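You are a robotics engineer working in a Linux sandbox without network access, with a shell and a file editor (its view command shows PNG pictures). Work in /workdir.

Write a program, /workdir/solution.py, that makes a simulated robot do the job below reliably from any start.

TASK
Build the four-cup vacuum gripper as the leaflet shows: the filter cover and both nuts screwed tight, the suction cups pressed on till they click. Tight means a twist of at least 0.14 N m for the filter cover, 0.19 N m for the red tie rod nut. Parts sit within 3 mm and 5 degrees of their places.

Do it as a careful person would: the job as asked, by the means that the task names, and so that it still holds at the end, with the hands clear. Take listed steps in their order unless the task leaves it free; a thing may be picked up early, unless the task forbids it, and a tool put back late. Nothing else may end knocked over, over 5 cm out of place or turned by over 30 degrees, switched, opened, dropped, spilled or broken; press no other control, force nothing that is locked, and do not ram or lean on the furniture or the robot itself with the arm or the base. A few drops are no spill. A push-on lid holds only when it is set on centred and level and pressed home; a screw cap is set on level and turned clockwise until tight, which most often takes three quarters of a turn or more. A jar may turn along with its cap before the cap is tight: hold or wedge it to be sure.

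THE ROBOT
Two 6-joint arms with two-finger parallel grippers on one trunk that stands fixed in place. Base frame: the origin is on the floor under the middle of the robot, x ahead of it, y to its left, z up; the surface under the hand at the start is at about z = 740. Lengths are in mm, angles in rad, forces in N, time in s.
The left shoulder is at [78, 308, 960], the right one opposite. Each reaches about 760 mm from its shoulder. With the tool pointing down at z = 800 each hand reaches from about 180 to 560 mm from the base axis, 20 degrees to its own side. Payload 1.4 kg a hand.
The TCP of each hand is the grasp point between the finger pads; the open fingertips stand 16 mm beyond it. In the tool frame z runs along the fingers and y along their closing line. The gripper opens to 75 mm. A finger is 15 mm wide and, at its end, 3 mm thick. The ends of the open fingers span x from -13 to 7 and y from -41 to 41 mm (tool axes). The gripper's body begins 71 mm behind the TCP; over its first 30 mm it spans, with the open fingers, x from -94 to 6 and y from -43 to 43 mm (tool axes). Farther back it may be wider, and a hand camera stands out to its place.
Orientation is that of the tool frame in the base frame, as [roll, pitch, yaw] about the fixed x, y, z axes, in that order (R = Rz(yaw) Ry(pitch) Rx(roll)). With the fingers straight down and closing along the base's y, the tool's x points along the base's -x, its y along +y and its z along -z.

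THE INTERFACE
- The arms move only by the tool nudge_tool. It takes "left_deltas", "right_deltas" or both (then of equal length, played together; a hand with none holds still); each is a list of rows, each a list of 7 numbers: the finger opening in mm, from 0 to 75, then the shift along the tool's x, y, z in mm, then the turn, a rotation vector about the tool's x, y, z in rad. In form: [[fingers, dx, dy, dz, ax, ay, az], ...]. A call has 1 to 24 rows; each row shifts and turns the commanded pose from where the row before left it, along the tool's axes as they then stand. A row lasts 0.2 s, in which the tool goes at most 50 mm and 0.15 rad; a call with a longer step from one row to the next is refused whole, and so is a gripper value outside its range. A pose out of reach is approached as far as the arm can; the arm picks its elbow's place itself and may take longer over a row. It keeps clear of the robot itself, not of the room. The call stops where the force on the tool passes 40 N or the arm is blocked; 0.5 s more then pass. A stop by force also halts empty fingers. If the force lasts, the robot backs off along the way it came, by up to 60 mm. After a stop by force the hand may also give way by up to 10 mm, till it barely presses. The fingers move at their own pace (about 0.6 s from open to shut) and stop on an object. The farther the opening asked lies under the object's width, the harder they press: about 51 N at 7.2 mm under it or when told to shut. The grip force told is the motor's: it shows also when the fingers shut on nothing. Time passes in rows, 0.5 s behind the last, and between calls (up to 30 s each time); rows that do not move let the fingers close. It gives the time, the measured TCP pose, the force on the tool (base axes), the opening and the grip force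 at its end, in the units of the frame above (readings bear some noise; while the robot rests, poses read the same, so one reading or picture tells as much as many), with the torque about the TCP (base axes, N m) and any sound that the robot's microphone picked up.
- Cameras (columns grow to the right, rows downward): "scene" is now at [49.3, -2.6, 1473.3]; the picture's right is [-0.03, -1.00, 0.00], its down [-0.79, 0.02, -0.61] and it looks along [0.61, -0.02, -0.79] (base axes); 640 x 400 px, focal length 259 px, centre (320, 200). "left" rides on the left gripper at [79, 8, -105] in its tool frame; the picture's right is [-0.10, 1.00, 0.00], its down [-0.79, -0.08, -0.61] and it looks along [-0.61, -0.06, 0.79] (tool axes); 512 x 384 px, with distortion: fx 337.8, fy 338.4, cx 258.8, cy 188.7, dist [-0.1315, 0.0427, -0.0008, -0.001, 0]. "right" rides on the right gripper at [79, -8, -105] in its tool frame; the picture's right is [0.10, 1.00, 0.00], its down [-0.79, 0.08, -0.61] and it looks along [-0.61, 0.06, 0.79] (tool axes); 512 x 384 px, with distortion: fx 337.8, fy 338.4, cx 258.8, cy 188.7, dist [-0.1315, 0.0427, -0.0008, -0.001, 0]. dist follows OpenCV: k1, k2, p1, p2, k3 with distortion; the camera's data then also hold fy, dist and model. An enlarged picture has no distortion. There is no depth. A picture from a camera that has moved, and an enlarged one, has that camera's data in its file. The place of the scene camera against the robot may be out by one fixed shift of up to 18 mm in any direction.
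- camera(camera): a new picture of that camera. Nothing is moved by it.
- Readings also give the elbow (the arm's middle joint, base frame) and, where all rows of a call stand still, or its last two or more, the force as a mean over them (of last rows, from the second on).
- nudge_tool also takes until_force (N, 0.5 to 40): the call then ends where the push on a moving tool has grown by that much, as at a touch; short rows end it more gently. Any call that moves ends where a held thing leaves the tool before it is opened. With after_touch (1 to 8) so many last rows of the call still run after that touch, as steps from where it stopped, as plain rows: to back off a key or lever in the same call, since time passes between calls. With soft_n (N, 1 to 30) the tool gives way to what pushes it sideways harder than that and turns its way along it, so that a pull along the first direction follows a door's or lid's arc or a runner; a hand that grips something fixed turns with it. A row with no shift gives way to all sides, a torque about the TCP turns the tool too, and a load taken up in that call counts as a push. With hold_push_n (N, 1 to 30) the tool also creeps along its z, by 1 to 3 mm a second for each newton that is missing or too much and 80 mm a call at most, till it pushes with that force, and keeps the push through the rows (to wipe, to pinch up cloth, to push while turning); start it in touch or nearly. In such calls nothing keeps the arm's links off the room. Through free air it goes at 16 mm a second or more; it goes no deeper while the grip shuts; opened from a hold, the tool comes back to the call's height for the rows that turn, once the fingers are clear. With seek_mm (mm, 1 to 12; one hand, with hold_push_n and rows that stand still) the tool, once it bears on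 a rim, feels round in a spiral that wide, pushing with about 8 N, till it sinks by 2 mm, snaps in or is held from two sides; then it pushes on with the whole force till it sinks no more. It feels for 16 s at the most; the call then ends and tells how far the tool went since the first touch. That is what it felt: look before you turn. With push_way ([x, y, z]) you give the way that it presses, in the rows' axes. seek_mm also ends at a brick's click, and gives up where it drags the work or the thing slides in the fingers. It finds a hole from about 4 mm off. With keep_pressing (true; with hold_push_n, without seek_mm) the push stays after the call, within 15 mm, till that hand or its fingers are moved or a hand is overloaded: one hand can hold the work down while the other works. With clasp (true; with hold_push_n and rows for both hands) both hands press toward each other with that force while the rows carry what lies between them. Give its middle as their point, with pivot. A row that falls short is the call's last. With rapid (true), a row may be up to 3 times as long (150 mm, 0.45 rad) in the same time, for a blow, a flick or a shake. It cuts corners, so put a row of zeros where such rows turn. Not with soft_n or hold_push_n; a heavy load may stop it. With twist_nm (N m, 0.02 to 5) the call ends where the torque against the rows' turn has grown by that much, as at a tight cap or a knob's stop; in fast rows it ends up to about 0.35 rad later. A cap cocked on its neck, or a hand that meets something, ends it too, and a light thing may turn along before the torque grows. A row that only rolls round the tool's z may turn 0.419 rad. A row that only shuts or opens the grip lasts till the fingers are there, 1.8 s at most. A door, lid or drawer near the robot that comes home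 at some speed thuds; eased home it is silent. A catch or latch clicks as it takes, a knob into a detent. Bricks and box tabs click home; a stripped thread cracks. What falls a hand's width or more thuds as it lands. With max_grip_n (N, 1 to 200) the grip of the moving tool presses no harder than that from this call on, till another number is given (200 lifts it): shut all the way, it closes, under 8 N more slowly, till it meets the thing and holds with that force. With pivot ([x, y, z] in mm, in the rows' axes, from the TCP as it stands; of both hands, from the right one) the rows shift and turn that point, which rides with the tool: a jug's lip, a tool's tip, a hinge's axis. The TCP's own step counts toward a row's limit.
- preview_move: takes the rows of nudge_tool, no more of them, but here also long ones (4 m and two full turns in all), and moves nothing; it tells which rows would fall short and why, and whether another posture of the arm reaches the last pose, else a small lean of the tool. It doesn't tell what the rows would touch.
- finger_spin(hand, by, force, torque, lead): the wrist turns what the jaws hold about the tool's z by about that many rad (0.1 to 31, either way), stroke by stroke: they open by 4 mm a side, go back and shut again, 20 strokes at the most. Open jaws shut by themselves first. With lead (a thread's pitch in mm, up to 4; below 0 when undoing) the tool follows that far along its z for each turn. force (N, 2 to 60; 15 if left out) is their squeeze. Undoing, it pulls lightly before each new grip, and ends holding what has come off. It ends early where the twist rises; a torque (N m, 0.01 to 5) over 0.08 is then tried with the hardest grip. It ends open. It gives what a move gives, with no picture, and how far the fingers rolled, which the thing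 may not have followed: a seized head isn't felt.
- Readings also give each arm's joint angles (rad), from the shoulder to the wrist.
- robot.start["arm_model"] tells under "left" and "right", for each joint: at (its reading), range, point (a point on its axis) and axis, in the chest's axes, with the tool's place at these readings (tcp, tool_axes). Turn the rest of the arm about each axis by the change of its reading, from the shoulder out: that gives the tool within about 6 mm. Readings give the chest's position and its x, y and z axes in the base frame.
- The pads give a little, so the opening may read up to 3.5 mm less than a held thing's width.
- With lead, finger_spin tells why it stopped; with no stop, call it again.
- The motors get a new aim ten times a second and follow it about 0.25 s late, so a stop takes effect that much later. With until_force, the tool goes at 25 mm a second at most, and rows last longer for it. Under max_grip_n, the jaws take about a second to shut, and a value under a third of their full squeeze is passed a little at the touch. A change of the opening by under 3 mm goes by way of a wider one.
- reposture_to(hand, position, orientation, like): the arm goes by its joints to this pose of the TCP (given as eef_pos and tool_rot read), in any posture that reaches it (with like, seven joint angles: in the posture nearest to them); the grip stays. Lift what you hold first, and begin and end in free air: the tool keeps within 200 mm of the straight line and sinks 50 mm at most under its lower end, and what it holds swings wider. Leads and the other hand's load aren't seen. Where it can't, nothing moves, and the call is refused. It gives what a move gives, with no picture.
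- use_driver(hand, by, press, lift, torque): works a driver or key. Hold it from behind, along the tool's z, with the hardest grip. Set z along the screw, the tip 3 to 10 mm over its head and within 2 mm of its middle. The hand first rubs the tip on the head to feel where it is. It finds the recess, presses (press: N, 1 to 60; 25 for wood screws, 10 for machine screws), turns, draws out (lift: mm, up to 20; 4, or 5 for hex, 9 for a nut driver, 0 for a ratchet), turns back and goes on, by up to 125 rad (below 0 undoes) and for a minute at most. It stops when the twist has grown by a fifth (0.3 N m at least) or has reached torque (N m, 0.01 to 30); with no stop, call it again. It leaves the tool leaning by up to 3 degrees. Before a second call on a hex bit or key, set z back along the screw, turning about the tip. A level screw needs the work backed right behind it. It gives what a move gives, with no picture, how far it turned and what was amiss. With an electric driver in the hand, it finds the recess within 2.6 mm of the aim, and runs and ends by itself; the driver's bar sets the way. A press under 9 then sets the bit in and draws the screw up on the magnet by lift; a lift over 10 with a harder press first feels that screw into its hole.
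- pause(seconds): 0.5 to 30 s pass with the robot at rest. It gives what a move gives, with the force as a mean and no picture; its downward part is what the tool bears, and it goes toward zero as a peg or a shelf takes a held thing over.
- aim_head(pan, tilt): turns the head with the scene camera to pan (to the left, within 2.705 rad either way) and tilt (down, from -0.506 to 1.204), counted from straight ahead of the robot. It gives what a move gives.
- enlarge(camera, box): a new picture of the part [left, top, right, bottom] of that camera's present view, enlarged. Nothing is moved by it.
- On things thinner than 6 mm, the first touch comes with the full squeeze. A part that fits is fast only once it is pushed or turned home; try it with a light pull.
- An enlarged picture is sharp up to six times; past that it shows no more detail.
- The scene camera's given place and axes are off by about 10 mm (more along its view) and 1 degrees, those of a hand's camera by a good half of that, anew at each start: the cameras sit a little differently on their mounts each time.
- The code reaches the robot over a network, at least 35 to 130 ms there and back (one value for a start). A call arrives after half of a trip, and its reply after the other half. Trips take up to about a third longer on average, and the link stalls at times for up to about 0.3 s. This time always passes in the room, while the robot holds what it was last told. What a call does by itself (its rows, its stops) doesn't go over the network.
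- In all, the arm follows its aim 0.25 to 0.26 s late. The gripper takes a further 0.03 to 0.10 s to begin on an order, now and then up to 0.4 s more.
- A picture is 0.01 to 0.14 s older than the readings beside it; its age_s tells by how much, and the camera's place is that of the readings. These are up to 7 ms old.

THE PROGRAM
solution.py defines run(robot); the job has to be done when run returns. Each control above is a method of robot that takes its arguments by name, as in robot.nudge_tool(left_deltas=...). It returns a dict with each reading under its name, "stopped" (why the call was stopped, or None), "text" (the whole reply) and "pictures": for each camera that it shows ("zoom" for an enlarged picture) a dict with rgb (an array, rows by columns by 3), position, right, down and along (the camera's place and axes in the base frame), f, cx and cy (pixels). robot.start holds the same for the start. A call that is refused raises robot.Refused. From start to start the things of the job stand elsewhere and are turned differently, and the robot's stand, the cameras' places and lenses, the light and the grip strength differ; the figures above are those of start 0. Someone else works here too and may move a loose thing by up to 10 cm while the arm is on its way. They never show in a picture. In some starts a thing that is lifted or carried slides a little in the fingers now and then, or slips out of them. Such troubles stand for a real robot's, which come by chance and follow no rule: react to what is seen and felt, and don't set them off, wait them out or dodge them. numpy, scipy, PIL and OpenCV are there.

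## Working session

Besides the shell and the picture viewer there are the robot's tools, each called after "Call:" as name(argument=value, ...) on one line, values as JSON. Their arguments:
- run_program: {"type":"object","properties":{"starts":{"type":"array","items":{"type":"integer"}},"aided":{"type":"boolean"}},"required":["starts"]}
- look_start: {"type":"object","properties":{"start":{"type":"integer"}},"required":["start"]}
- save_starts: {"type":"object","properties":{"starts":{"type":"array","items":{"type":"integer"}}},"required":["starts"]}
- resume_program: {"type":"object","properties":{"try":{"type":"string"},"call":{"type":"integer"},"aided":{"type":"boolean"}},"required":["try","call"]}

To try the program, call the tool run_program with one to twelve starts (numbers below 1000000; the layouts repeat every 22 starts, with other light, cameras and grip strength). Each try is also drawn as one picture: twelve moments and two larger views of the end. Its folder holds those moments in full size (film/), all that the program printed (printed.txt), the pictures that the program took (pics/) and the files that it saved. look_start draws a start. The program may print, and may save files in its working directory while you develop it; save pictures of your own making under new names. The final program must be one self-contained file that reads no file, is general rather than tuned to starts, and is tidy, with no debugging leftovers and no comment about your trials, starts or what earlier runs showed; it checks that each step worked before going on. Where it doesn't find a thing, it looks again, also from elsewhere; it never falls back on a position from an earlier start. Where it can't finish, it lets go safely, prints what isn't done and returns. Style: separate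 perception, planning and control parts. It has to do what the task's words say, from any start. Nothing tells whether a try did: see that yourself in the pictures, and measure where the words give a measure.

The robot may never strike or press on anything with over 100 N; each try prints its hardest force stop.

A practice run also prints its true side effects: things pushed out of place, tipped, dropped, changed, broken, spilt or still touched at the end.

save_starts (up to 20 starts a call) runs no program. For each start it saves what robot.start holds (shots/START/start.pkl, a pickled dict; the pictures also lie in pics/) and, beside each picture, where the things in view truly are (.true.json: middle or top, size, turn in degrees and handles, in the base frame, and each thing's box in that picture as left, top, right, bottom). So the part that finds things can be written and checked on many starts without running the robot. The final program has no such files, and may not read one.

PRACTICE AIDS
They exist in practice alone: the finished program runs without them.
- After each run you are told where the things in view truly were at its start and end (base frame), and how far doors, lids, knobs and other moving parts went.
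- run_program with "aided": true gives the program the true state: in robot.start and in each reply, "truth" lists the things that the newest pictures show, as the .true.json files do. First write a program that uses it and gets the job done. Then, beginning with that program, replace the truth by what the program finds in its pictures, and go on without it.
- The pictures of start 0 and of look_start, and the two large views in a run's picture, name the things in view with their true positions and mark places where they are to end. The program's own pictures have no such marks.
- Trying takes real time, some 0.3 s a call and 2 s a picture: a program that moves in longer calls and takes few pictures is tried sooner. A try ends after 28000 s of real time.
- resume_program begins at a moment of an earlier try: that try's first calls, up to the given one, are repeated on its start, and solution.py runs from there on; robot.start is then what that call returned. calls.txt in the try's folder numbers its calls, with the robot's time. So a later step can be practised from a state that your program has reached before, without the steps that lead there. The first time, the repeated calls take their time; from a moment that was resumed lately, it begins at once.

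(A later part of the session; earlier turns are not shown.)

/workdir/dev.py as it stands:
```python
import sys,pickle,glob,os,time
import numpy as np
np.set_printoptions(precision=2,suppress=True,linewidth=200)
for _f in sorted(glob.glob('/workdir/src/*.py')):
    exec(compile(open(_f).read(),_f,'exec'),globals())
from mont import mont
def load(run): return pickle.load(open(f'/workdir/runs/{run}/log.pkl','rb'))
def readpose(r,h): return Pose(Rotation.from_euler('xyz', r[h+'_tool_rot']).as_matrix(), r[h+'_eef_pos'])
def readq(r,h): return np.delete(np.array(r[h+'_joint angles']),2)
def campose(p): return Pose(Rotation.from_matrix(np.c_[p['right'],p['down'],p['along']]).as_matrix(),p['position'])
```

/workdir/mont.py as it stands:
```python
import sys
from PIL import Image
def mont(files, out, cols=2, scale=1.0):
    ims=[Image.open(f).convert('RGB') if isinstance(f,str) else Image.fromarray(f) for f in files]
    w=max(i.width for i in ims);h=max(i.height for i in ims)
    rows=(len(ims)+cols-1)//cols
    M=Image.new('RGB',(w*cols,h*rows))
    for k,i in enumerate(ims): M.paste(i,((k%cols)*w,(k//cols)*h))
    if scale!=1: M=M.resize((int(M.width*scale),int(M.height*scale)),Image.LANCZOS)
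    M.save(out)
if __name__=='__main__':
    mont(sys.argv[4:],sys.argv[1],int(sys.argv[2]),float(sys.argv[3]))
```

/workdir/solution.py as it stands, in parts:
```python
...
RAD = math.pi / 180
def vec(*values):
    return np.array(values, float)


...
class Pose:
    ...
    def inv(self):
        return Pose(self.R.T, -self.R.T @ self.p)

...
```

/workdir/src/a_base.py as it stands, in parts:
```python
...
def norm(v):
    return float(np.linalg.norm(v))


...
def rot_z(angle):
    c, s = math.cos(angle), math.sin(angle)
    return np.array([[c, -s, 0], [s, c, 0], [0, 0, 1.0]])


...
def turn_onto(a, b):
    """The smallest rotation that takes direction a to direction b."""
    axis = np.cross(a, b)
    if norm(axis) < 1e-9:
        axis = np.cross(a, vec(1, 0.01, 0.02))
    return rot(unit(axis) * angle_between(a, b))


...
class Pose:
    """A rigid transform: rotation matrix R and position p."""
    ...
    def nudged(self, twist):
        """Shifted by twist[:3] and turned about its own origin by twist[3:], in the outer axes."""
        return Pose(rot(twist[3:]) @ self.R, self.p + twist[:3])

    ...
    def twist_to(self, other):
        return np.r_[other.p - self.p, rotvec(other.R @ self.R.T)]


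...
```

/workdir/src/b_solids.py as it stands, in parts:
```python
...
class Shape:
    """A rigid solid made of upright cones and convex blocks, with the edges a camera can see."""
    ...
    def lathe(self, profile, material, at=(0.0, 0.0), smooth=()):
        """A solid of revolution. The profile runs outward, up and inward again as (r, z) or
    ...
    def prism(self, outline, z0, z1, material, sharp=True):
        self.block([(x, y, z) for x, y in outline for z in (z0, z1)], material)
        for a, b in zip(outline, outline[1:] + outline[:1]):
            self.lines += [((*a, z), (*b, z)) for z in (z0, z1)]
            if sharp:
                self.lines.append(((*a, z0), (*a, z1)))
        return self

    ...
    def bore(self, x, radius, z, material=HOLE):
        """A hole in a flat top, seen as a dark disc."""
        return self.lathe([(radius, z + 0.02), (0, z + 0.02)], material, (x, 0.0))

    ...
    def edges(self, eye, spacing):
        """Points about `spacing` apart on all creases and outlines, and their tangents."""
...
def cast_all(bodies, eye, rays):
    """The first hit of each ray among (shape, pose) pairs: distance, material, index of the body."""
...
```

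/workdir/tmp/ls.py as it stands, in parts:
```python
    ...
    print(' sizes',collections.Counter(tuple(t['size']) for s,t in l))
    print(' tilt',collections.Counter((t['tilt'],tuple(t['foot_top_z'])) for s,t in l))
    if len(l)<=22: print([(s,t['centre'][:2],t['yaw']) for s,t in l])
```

```bash
cd /workdir; cat > tmp/reg.py <<'EOF'
from dev import *
# pixel-centre convention: register zooms against the plain picture
L=load('006_start0')
def und(p,K2,size):
    K=np.array([[p['f'],0,p['cx']],[0,p.get('fy',p['f']),p['cy']],[0,0,1]])
    m=cv2.initUndistortRectifyMap(K,np.array(p.get('dist',[0]*5),float),None,K2,size,cv2.CV_32FC1)
    return cv2.remap(p['rgb'],*m,cv2.INTER_CUBIC)
def reg(a,z,blur):
    K2=np.array([[z['f'],0,z['cx']],[0,z['f'],z['cy']],[0,0,1]])
    A=und(a,K2,z['rgb'].shape[1::-1]).mean(2).astype(np.float32); B=cv2.GaussianBlur(z['rgb'].mean(2).astype(np.float32),(0,0),blur)
    M=np.eye(2,3,dtype=np.float32); msk=cv2.erode((A>0).astype(np.uint8),np.ones((15,15)))
    try: cc,M=cv2.findTransformECC(B,A,M,cv2.MOTION_AFFINE,(3,100,1e-6),msk,3)
    except Exception as e: return
    c=np.array(B.shape[::-1])/2
    print(z['cam'],'zoom %.2f'%(z['f']/a['f']),'cc %.3f'%cc,'scale',M[0,0].round(4),M[1,1].round(4),'shift in zoom px',M[:,:2]@c+M[:,2]-c, 'gain',z['rgb'].mean((0,1))/und(a,K2,z['rgb'].shape[1::-1]).mean((0,1)))
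for i in (2,3,6,7): reg(L[0],L[i],2)
for i in (10,12,14,16,24,26,30,40,42,46): reg(L[i-1],L[i],1.5 if L[i]['f']>500 else .3)
EOF
./py tmp/reg.py
```

```text
scene zoom 4.00 cc 0.960 scale 0.9997 0.9965 shift in zoom px [-1.77 -1.53] gain [1.05 1.05 1.05]
scene zoom 4.00 cc 0.924 scale 1.0004 0.9983 shift in zoom px [-1.45 -1.62] gain [0.97 0.97 0.96]
scene zoom 4.00 cc 0.984 scale 1.0002 1.0025 shift in zoom px [-1.77 -1.77] gain [0.95 0.95 0.95]
scene zoom 4.00 cc 0.986 scale 1.0003 1.0018 shift in zoom px [-1.35 -1.61] gain [0.97 0.97 0.97]
right zoom 0.91 cc 0.999 scale 0.9996 0.9998 shift in zoom px [-0.04 -0.13] gain [0.91 0.91 0.91]
right zoom 0.91 cc 0.998 scale 1.0001 0.9997 shift in zoom px [-0.08 -0.08] gain [0.88 0.88 0.87]
right zoom 2.94 cc 0.974 scale 1.0018 0.985 shift in zoom px [-0.49  1.15] gain [0.93 0.92 0.92]
right zoom 2.88 cc 0.988 scale 0.999 0.9909 shift in zoom px [-1.16  1.63] gain [0.9  0.9  0.89]
right zoom 2.95 cc 0.987 scale 1.0022 1.0069 shift in zoom px [-0.56 -1.11] gain [0.89 0.88 0.88]
right zoom 2.93 cc 0.995 scale 0.9993 1.0011 shift in zoom px [-0.75 -0.37] gain [0.87 0.87 0.86]
right zoom 2.83 cc 0.990 scale 0.9976 0.9933 shift in zoom px [-1.34  2.59] gain [0.95 0.95 0.95]
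left zoom 2.84 cc 0.973 scale 0.9991 0.9951 shift in zoom px [-0.74  1.07] gain [0.79 0.79 0.78]
left zoom 0.91 cc 0.997 scale 0.9996 0.9991 shift in zoom px [-0.04 -0.05] gain [0.89 0.89 0.88]
left zoom 0.91 cc 0.996 scale 1.0001 0.9989 shift in zoom px [0.01 0.06] gain [0.78 0.78 0.77]
```

```bash
cd /workdir; cat > src/d_view.py <<'EOF'


# ======================================================================================
# Perception: pictures, and fitting solid models to their edges
# ======================================================================================

class View:
    """An undistorted picture, the pose of its camera and whatever else hides things in it."""

    def __init__(self, picture, pose, balance=None, screens=()):
        self.rgb = np.asarray(picture['rgb']).astype(np.float32)
        if balance is not None:
            self.rgb *= np.asarray(balance, np.float32)
        self.f = float(picture['f'])
        self.centre = vec(picture['cx'] - 0.5, picture['cy'] - 0.5)
        self.size = vec(self.rgb.shape[1], self.rgb.shape[0])
        self.pose = pose
        self.screens = list(screens)
        self.smooth = cv2.GaussianBlur(self.rgb, (0, 0), 0.7)

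    def project(self, points):
        local = (np.asarray(points, float) - self.pose.p) @ self.pose.R
        return local[..., :2] / np.maximum(local[..., 2:], 1.0) * self.f + self.centre

    def rays(self, pixels):
        flat = (np.asarray(pixels, float) - self.centre) / self.f
        rays = np.concatenate([flat, np.ones(flat.shape[:-1] + (1,))], axis=-1) @ self.pose.R.T
        return rays / np.linalg.norm(rays, axis=-1, keepdims=True)

    def on_level(self, pixels, z):
        rays = self.rays(pixels)
        return self.pose.p + rays * ((z - self.pose.p[2]) / np.minimum(rays[..., 2:], -0.02))

    def scale(self, point):
        """Pixels per mm at a point."""
        return self.f / max(float((point - self.pose.p) @ self.pose.axis), 30.0)

    def holds(self, pixels, margin=0.0):
        return np.all((pixels >= margin) & (pixels <= self.size - 1 - margin), axis=-1)

    def sample(self, image, pixels):
        pixels = pixels.astype(np.float32)
        return cv2.remap(image, pixels[..., 0], pixels[..., 1], cv2.INTER_LINEAR, borderMode=cv2.BORDER_REPLICATE)

    def occluders(self):
        """The screens are fixed to the camera; here they are in the base frame."""
        return [(shape, self.pose * pose) for shape, pose in self.screens]


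class Outline:
    """Samples of the edges of some bodies that are visible in a view."""

    def __init__(self, view, bodies, others=(), step=4.0):
        eye = view.pose.p
        points, tangents, owner, index = [], [], [], []
        for k, (shape, pose) in enumerate(bodies):
            spacing = 2.0 ** round(2 * math.log2(step / view.scale(pose(shape.middle)))) ** 0.5 \
                if False else 2.0 ** (round(2 * math.log2(step / view.scale(pose(shape.middle)))) / 2)
            p, t = shape.edges(pose.R.T @ (eye - pose.p), spacing)
            points.append(pose(p))
            tangents.append(t @ pose.R.T)
            owner.append(np.full(len(p), k))
            index.append(np.arange(len(p)))
        points, tangents, owner, index = (np.concatenate(a) for a in (points, tangents, owner, index))
        pixels = view.project(points)
        along = view.project(points + 0.1 * tangents) - pixels
        length = np.linalg.norm(along, axis=1)
        depth = (points - eye) @ view.pose.axis
        keep = np.flatnonzero(view.holds(pixels, 3) & (depth > 30) & (length * depth > 0.025 * view.f))
        points, pixels, owner, index = points[keep], pixels[keep], owner[keep], index[keep]
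        normals = along[keep][:, ::-1] * (1, -1) / length[keep, None]
        distance = np.linalg.norm(points - eye, axis=1)
        reach = np.clip(0.25 * view.f / distance, 0.6, 1.5)[:, None]
        everything = list(bodies) + list(others)
        sides = [cast_all(everything, eye, view.rays(pixels + s * reach * normals)) for s in (-1, 1)]
        slack = 0.8 + 2.5 * reach[:, 0] * distance / view.f
        seen = np.maximum(sides[0][0], sides[1][0]) > distance - slack
        for s in (-1, 1):
            hidden = cast_all(view.occluders(), eye, view.rays(pixels + s * 2.5 * normals))[0]
            seen &= hidden > distance
        self.points, self.pixels, self.normals = points[seen], pixels[seen], normals[seen]
        self.owner, self.index = owner[seen], index[seen]
        self.sides = np.c_[sides[0][1], sides[1][1]][seen]

    def __len__(self):
        return len(self.points)


def edge_contrast(before, after):
    """How much two colours differ, with changes of hue counted more than changes of brightness."""
    change = (after - before) / ((after + before).mean(-1, keepdims=True) / 2 + 20)
    grey = change.mean(-1, keepdims=True)
    hue = after / (after.mean(-1, keepdims=True) + 20) - before / (before.mean(-1, keepdims=True) + 20)
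    hue -= hue.mean(-1, keepdims=True)
    return np.sqrt(grey[..., 0] ** 2 + 1.5 * (hue ** 2).sum(-1))


def find_edges(view, outline, reach):
    """For each sample the offset along its normal to the likeliest edge, and that edge's weight."""
    steps = np.arange(-math.ceil(reach) - 3, math.ceil(reach) + 3.1, 0.5)
    pixels = outline.pixels[:, None] + steps[None, :, None] * outline.normals[:, None]
    sideways = 1.3 * outline.normals[:, None, ::-1] * (1, -1)
    colours = sum(view.sample(view.smooth, pixels + s * sideways) for s in (-1, 0, 1)) / 3
    slope = np.linalg.norm(colours[:, 4:] - colours[:, :-4], axis=2)[:, 1:-1]
    contrast = edge_contrast(colours[:, :-6], colours[:, 6:])
    steps = steps[3:-3]
    strength = contrast / (contrast + 0.12)
    peak = (slope[:, 1:-1] >= slope[:, :-2]) & (slope[:, 1:-1] > slope[:, 2:])
    score = peak * (strength * np.exp(-0.5 * (steps / (0.7 * reach)) ** 2))[:, 1:-1]
    best = score.argmax(1) + 1
    row = np.arange(len(best))
    a, b, c = slope[row, best - 1], slope[row, best], slope[row, best + 1]
    offset = steps[best] + 0.5 * np.clip(0.5 * (a - c) / np.minimum(a - 2 * b + c, -1e-6), -0.5, 0.5)
    weight = np.clip((strength[row, best] - 0.2) / 0.4, 0, 1) * (score.max(1) > 0)
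    return offset, weight


def edge_jacobian(view, outline, pivot):
    """How the samples move along their normals as the bodies shift, and turn about the pivot."""
    local = (outline.points - view.pose.p) @ view.pose.R
    n = outline.normals
    gradient = np.c_[n, -(n * local[:, :2]).sum(1) / local[:, 2]] * (view.f / local[:, 2:]) @ view.pose.R.T
    return np.c_[gradient, np.cross(outline.points - pivot, gradient)]


class Fit:
    """The result of a fit: the motion that was found, how sure it is and how well the edges agree."""

    def __init__(self, motion, information, support, count):
        self.motion, self.information, self.support, self.count = motion, information, support, count


def fit_edges(views, bodies, others=(), reaches=(6, 4, 3, 2, 2), prior=None, pivot=None):
    """Moves the bodies as one till their edges lie on those of the views. prior is the information
    matrix of the motion (shift, and turn about the pivot) around no motion at all."""
    pivot = bodies[0][1](bodies[0][0].middle) if pivot is None else pivot
    prior = np.diag([1 / 30 ** 2] * 3 + [1 / 0.3 ** 2] * 3) if prior is None else prior
    start = now = Pose(None, pivot)
    information, support, count = np.zeros((6, 6)), 0.0, 0
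    for reach in reaches:
        motion = now * start.inv()
        moved = [(shape, motion * pose) for shape, pose in bodies]
        parts = []
        for view in views:
            outline = Outline(view, moved, others)
            if len(outline):
                parts.append((edge_jacobian(view, outline, now.p), *find_edges(view, outline, reach)))
        if not parts:
            return Fit(motion, information, 0.0, 0)
        J, offset, weight = (np.concatenate(a) for a in zip(*parts))
        so_far, step, count = start.twist_to(now), np.zeros(6), len(J)
        for width in (0.6 * reach, 0.4 * reach, 0.3 * reach):
            w = weight / (1 + ((offset - J @ step) / width) ** 2) ** 2 / (0.5 * reach) ** 2
            information = (J * w[:, None]).T @ J * min(1.0, 150 / count)
            step = np.linalg.solve(information + prior, J.T @ (w * offset) * min(1.0, 150 / count) - prior @ so_far)
        now = now.nudged(step)
        support = float(np.mean(weight * np.exp(-0.5 * (offset - J @ step) ** 2)))
    return Fit(now * start.inv(), information, support, count)
EOF
python3 - <<'EOF'
s=open('/workdir/src/d_view.py').read()
s=s.replace("""2.0 ** round(2 * math.log2(step / view.scale(pose(shape.middle)))) ** 0.5 \\
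                if False else ""","")
open('/workdir/src/d_view.py','w').write(s)
EOF
cat > models0.py <<'EOF'
# parametric drafts for measuring the parts
from dev import *
def rounded(l,w,r,n=4):
    o=[]
    for k,(sx,sy) in enumerate(((1,1),(-1,1),(-1,-1),(1,-1))):
        for a in np.linspace(0,math.pi/2,n+1)+k*math.pi/2: o.append((sx*(l/2-r)+r*math.cos(a),sy*(w/2-r)+r*math.sin(a)))
    return o
P={}
P['flange']=dict(L=200,W=48,cr=10,t=12,dr=52,dt=11.5,bl=70,bw=38,bh=28,no=12,ni=9.3,nh=35,rx=80,rr=4,rh=112,bx=25,by=35,br=3.5)
def flange(L,W,cr,t,dr,dt,bl,bw,bh,no,ni,nh,rx,rr,rh,bx,by,br):
    s=Shape().prism(rounded(L,W,cr),0,t,METAL,False).lathe([(dr,0),(dr,dt),(0,dt)],METAL).box(bl,bw,t,bh,BLUE)
    s.lathe([(no,bh),(no,nh),(ni,nh),(ni,bh+.1),(0,bh+.1,HOLE)],BRASS,smooth=(3,))
    for x in(-rx,rx): s.lathe([(rr,t),(rr,rh-1.2),(rr-1.2,rh),(0,rh)],METAL,(x,0),smooth=(1,))
    for x in(-bx,bx):
        for y in(-by,by): s.lathe([(br,dt),(br*.6,dt+2),(0,dt+2)],HOLE,(x,y),smooth=(1,))
    return s
P['carrier']=dict(L=270,W=28,t=10,br=11,bh=36,hr=4.5,rx=80,x1=42,x2=120,uo=6.5,ui=4.5,uh=15)
def carrier(L,W,t,br,bh,hr,rx,x1,x2,uo,ui,uh):
    s=Shape().box(L,W,0,t,BLACK)
    for x in(-rx,rx): s.lathe([(br,t),(br,bh),(hr,bh),(0,bh,HOLE)],BLACK,(x,0))
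    for x in(-x2,-x1,x1,x2): s.lathe([(uo,t),(uo,uh),(ui,uh),(ui,t+.1),(0,t+.1,HOLE)],BRASS,(x,0),smooth=(3,))
    return s
P['keeper']=dict(L=270,W=28,t=8,rx=80,x1=42,x2=120,h1=6.5,h2=4.5)
def keeper(L,W,t,rx,x1,x2,h1,h2):
    s=Shape().box(L,W,0,t,METAL)
    for x in(-rx,rx): s.bore(x,h2,t)
    for x in(-x2,-x1,x1,x2): s.bore(x,h1,t)
    return s
P['plunger']=dict(sr=4,c0=32,c1=37,cr=10,hr=6,h1=52.5,nr=3.5,H=60.5,k1=1.2,k2=1.2,k3=1.2)
def plunger(sr,c0,c1,cr,hr,h1,nr,H,k1,k2,k3):
    return Shape().lathe([(0,0),(sr-k1,0,METAL),(sr,k1,METAL),(sr,c0,METAL),(cr,c0),(cr,c1),(hr,c1),(hr,h1-k2),(hr-k2,h1),(nr,h1),(nr,H-k3),(nr-k3,H),(0,H)],BRASS)
P['cup']=dict(r0=8,z1=9,r2=13,z2=13.5,r3=8.5,z3=17.5,r4=16,z4=23,H=24)
def cup(r0,z1,r2,z2,r3,z3,r4,z4,H):
    return Shape().lathe([(0,0),(r0,0),(r0,z1),(r2,z2),(r3,z3),(r4,z4),(r4,H),(0,H-3)],TEAL,smooth=(4,))
P['nut']=dict(r0=9.5,z0=3,r1=8,z1=18,r2=12.6,H=31)
def nut(r0,z0,r1,z1,r2,H):
    return Shape().lathe([(0,0),(r0,0),(r0,z0),(r1,z0),(r1,z1),(r2,z1),(r2,H),(0,H)],RED)
P['cover']=dict(r0=15,z0=2,r1=15.6,z1=19,z2=20.5,r2=12.7,H=23.5)
def cover(r0,z0,r1,z1,z2,r2,H):
    return Shape().lathe([(0,0),(r0,0),(r0,z0),(r1,z0),(r1,z1),(r0,z1),(r0,z2),(r2,H),(0,H)],BRASS,smooth=(2,3,5,6))
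P['filter']=dict(r0=7.5,r1=8.1,z0=2,z1=24,H=26,h=3.7)
def filter_(r0,r1,z0,z1,H,h):
    return Shape().lathe([(0,0),(r0,0),(r0,z0),(r1,z0),(r1,z1),(r0,z1),(r0,H),(h,H),(0,H,HOLE)],WHITE,smooth=(2,3,4,5))
P['spacer']=dict(r=10.8,H=44,h=4.5,k=1.2)
def spacer(r,H,h,k):
    return Shape().lathe([(0,0),(r,0),(r,H),(h+k,H),(h,H-k),(0,H-k,HOLE)],METAL)
F=dict(flange=flange,carrier=carrier,keeper=keeper,plunger=plunger,cup=cup,nut=nut,cover=cover,filter=filter_,spacer=spacer)
NAME={'gripper flange':'flange','carrier bar':'carrier','keeper bar':'keeper','cup plunger':'plunger','red tie rod nut':'nut','filter cover':'cover','filter element':'filter','spacer tube':'spacer','coil spring':'spring','suction cup':'cup'}
def make(k,**d): return F[k](**{**P[k],**d})
def draw(view,bodies,others=(),z=2,g=.75,crop=None,reach=None):
    im=(255*np.clip(view.rgb/255.,0,1)**g).astype(np.uint8); im=cv2.resize(im,None,fx=z,fy=z,interpolation=cv2.INTER_CUBIC)
    o=Outline(view,bodies,others)
    for p in (o.pixels+.5)*z-.5: cv2.circle(im,(int(round(p[0])),int(round(p[1]))),1,(255,0,255),-1)
    if crop and len(o):
        c=((o.pixels.min(0)+o.pixels.max(0))/2*z).astype(int); h=int((o.pixels.max(0)-o.pixels.min(0)).max()*z/2)+20
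        im=np.pad(im,((h,h),(h,h),(0,0)))[c[1]:c[1]+2*h,c[0]:c[0]+2*h]; im=cv2.resize(im,(crop,crop),interpolation=cv2.INTER_AREA)
    return im
def truthpose(t): return Pose(rot_z(t['yaw']*RAD),[t['centre'][0],t['centre'][1],t['foot_top_z'][0]])
def slide(view,bodies,others=(),R=40):
    """best picture shift of the outline"""
    o=Outline(view,bodies,others,5)
    if len(o)<10: return np.zeros(2),0
    sm=cv2.GaussianBlur(view.rgb,(0,0),1.2); maps=[]
    for a in np.arange(8)*math.pi/8:
        M=lambda s:cv2.warpAffine(sm,np.float32([[1,0,s*1.5*math.cos(a)],[0,1,s*1.5*math.sin(a)]]),sm.shape[1::-1],borderMode=cv2.BORDER_REPLICATE)
        c=edge_contrast(M(1),M(-1)); maps.append(c/(c+.15))
    maps=np.array(maps); maps=maps-np.roll(maps,4,0)*.7
    maps=np.pad(maps,((0,0),(R,R),(R,R)))
    b=np.round(np.arctan2(o.normals[:,1],o.normals[:,0])/math.pi*8).astype(int)%8; S=0
    for k,(u,v) in zip(b,np.round(o.pixels).astype(int)): S=S+maps[k,v:v+2*R+1,u:u+2*R+1]
    j=np.unravel_index(S.argmax(),S.shape); return np.array(j[::-1])-R,S.max()/len(o)
def turn_view(view,shift,at=None):
    at=view.centre if at is None else at
    view.pose=Pose(turn_onto(view.rays(at+shift),view.rays(at))@view.pose.R,view.pose.p)
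EOF
cat > tmp/m1.py <<'EOF'
from models0 import *
L=load('007_start3'); th=L[0]['truth']; out=[]
for i in (9,10,11):
    p=L[i]; v=View(p,campose(p)); B=[(make(NAME[t['name']]),truthpose(t)) for t in th if NAME[t['name']] in F]
    t0=time.time()
    s,q=slide(v,B); turn_view(v,s); f=fit_edges([v],B); v.pose=f.motion.inv()*v.pose
    print(s,q,f.support,f.count,campose(p).twist_to(v.pose)*[1,1,1,57,57,57],time.time()-t0)
    out.append(draw(v,B,z=3)[200:1100,300:1700] if i==9 else draw(v,B,z=2))
mont(out[:2],'tmp/a.png',1)
EOF
./py tmp/m1.py
```

```text
[ 9 30] 0.38930255 0.6550494507817921 1178 [ 9.92  2.42  0.22  0.31 -0.7  -0.06] 0.3674154281616211
[ 5 25] 0.417575 0.6709575623968544 1007 [-0.76 17.09 -6.1  -0.51 -1.67 -0.22] 0.32730770111083984
[ 6 25] 0.44468743 0.7015740667073616 1381 [-3.87  4.94 -5.77  0.24 -1.67 -0.29] 0.3558485507965088
```

View /workdir/tmp/a.png

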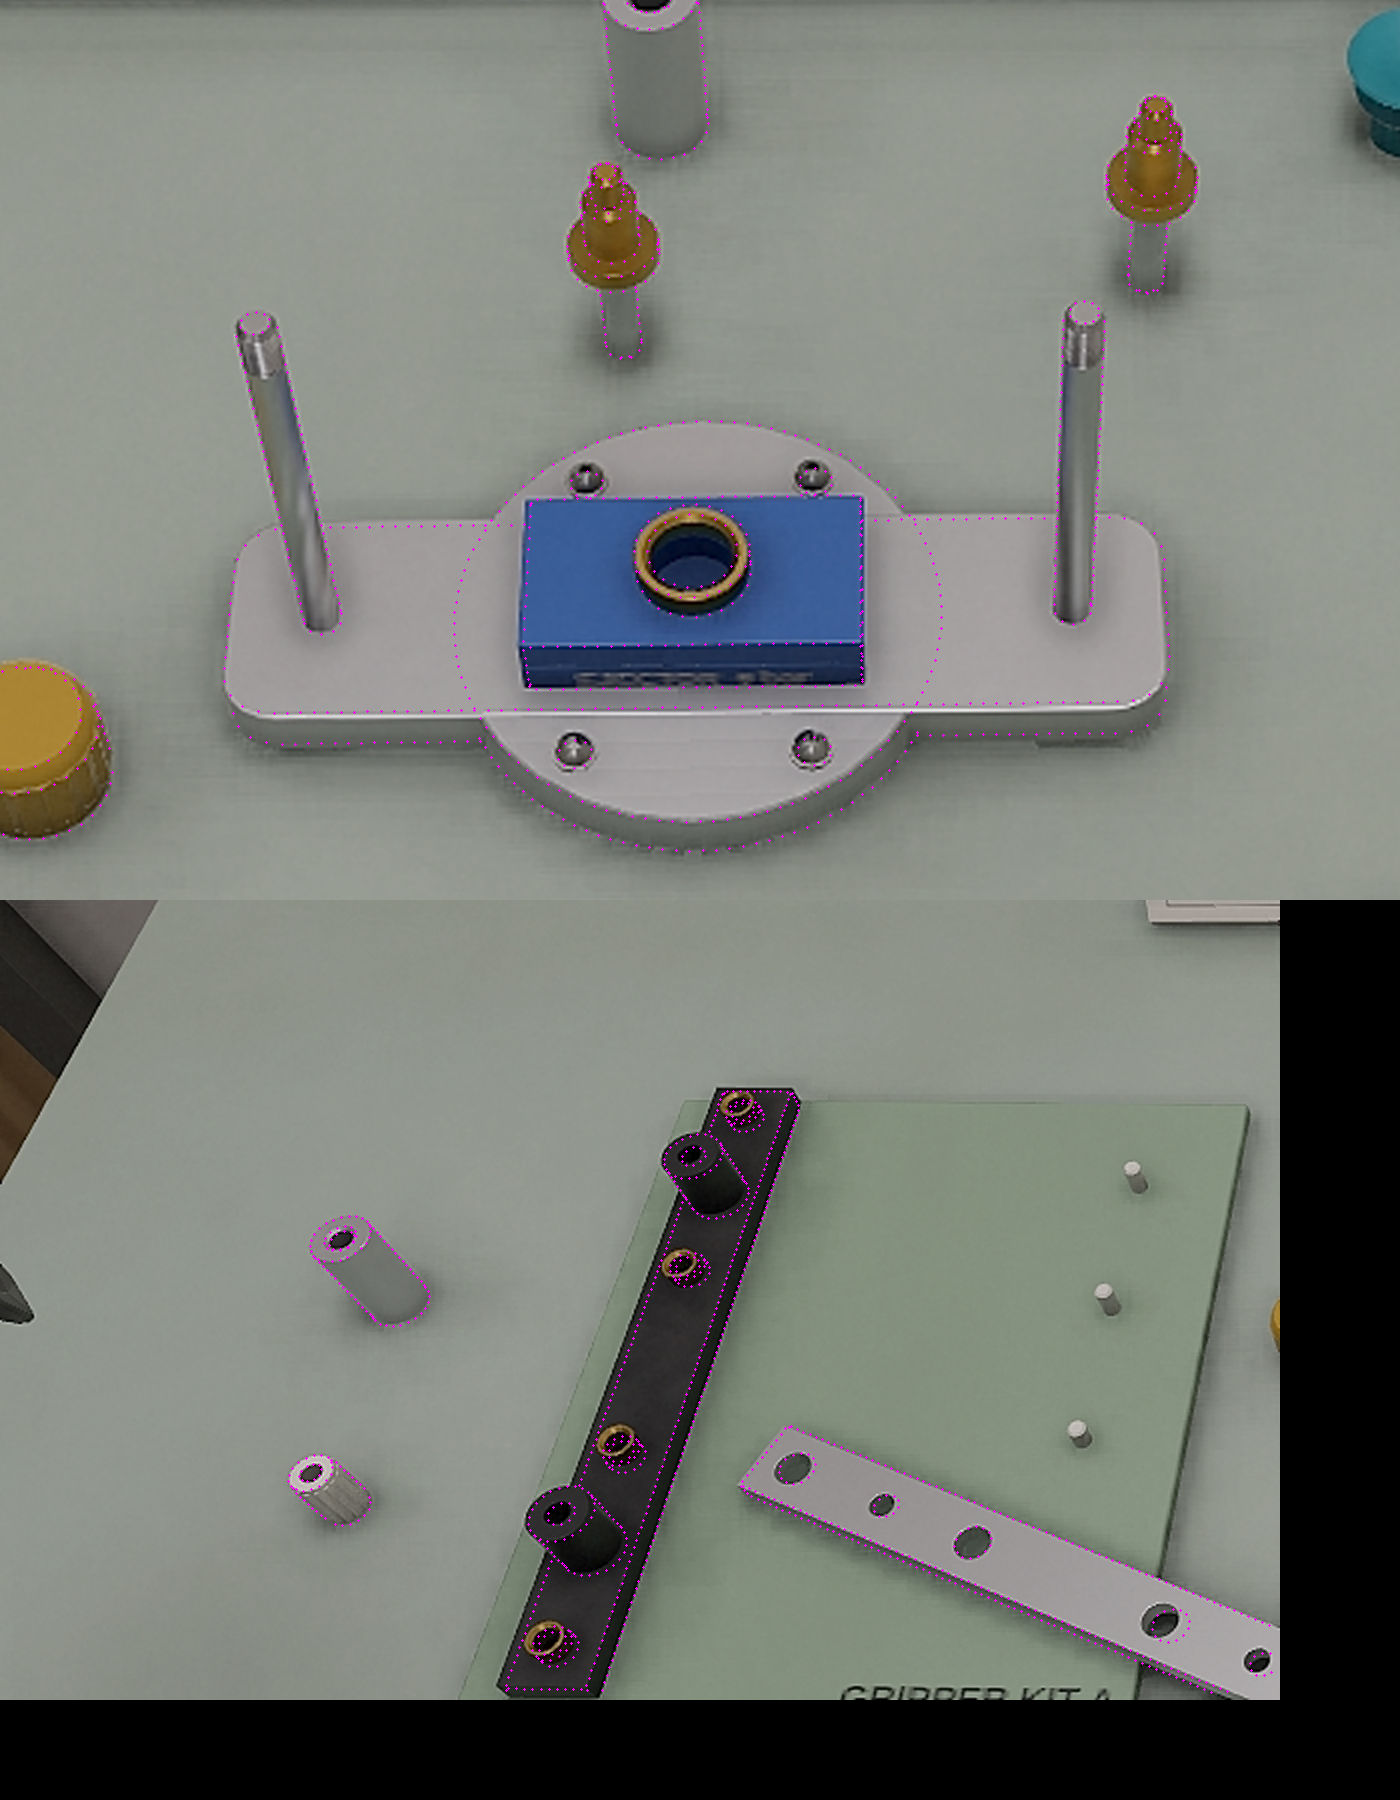

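```bash
cd /workdir; sed -i "s/P\['carrier'\]=dict(L=270,W=28,t=10,br=11,bh=36,hr=4.5,rx=80,x1=42,x2=120,uo=6.5,ui=4.5,uh=15)/P['carrier']=dict(L=270,W=32,t=12,br=11,bh=36,hr=4.5,rx=80,x1=40,x2=120,uo=6.5,ui=4.8,uh=18)/; s/x1=42,x2=120,h1/x1=40,x2=120,h1/" models0.py
cat >> models0.py <<'EOF'
def truthbodies(th): return [(make(NAME[t['name']]),truthpose(t)) for t in th if NAME[t['name']] in F and t['tilt']==0]
def sceneviews(L,B):
    V=[View(p,campose(p)) for p in L if p['tag']=='survey']; C=V[0].pose
    best=max(V,key=lambda v:len(Outline(v,B))); s,q=slide(best,B,R=60); turn_view(best,s)
    for v in V: v.pose=best.pose
    for r in((10,8,6,4),(4,3,2,2)):
        f=fit_edges(V,B,reaches=r); N=f.motion.inv()*V[0].pose
        for v in V: v.pose=N
    print('scene',f.support,C.twist_to(N)*[1,1,1,57,57,57]); return V
def topview(V,x0,x1,y0,y1,z,k):
    X,Y=np.meshgrid(np.arange(x1,x0,-1/k),np.arange(y1,y0,-1/k),indexing='ij'); W=np.stack([X,Y,0*X+z],-1); im=np.zeros(W.shape)
    for v in V:
        uv=v.project(W); m=v.holds(uv,3); im[m]=v.sample(v.rgb,uv)[m]
    return np.clip(im*1.4,0,255).astype(np.uint8)
EOF
cat > tmp/m2.py <<'EOF'
from models0 import *
out=[]
for run,box in (('007_start3',(290,630,-390,-110)),('007_start3',(300,640,200,490)),('006_start16',(260,640,-420,-110))):
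    L=load(run); V=sceneviews(L,truthbodies(L[0]['truth'])); k=2.2
    im=topview(V,*box,748,k)
    for x in range(box[0],box[1],20):
        for y in range(box[2],box[3],20):
            c=(int((box[3]-y)*k),int((box[1]-x)*k)); cv2.circle(im,c,1,(255,0,0),-1)
            if y==box[2]+20: cv2.putText(im,str(x),c,0,.4,(255,0,0))
            if x==box[0]+20 and (y-box[2])%40==0: cv2.putText(im,str(y),c,0,.4,(0,0,255))
    out.append(im)
mont(out,'tmp/a.png',3)
EOF
./py tmp/m2.py
```

```text
scene 0.7233060651833814 [ 7.72  4.57 -0.8   0.13 -0.86 -0.06]
scene 0.7233060651833814 [ 7.72  4.57 -0.8   0.13 -0.86 -0.06]
scene 0.39259177736572365 [18.77 -0.04 -0.98 -0.42  0.08  0.23]
```

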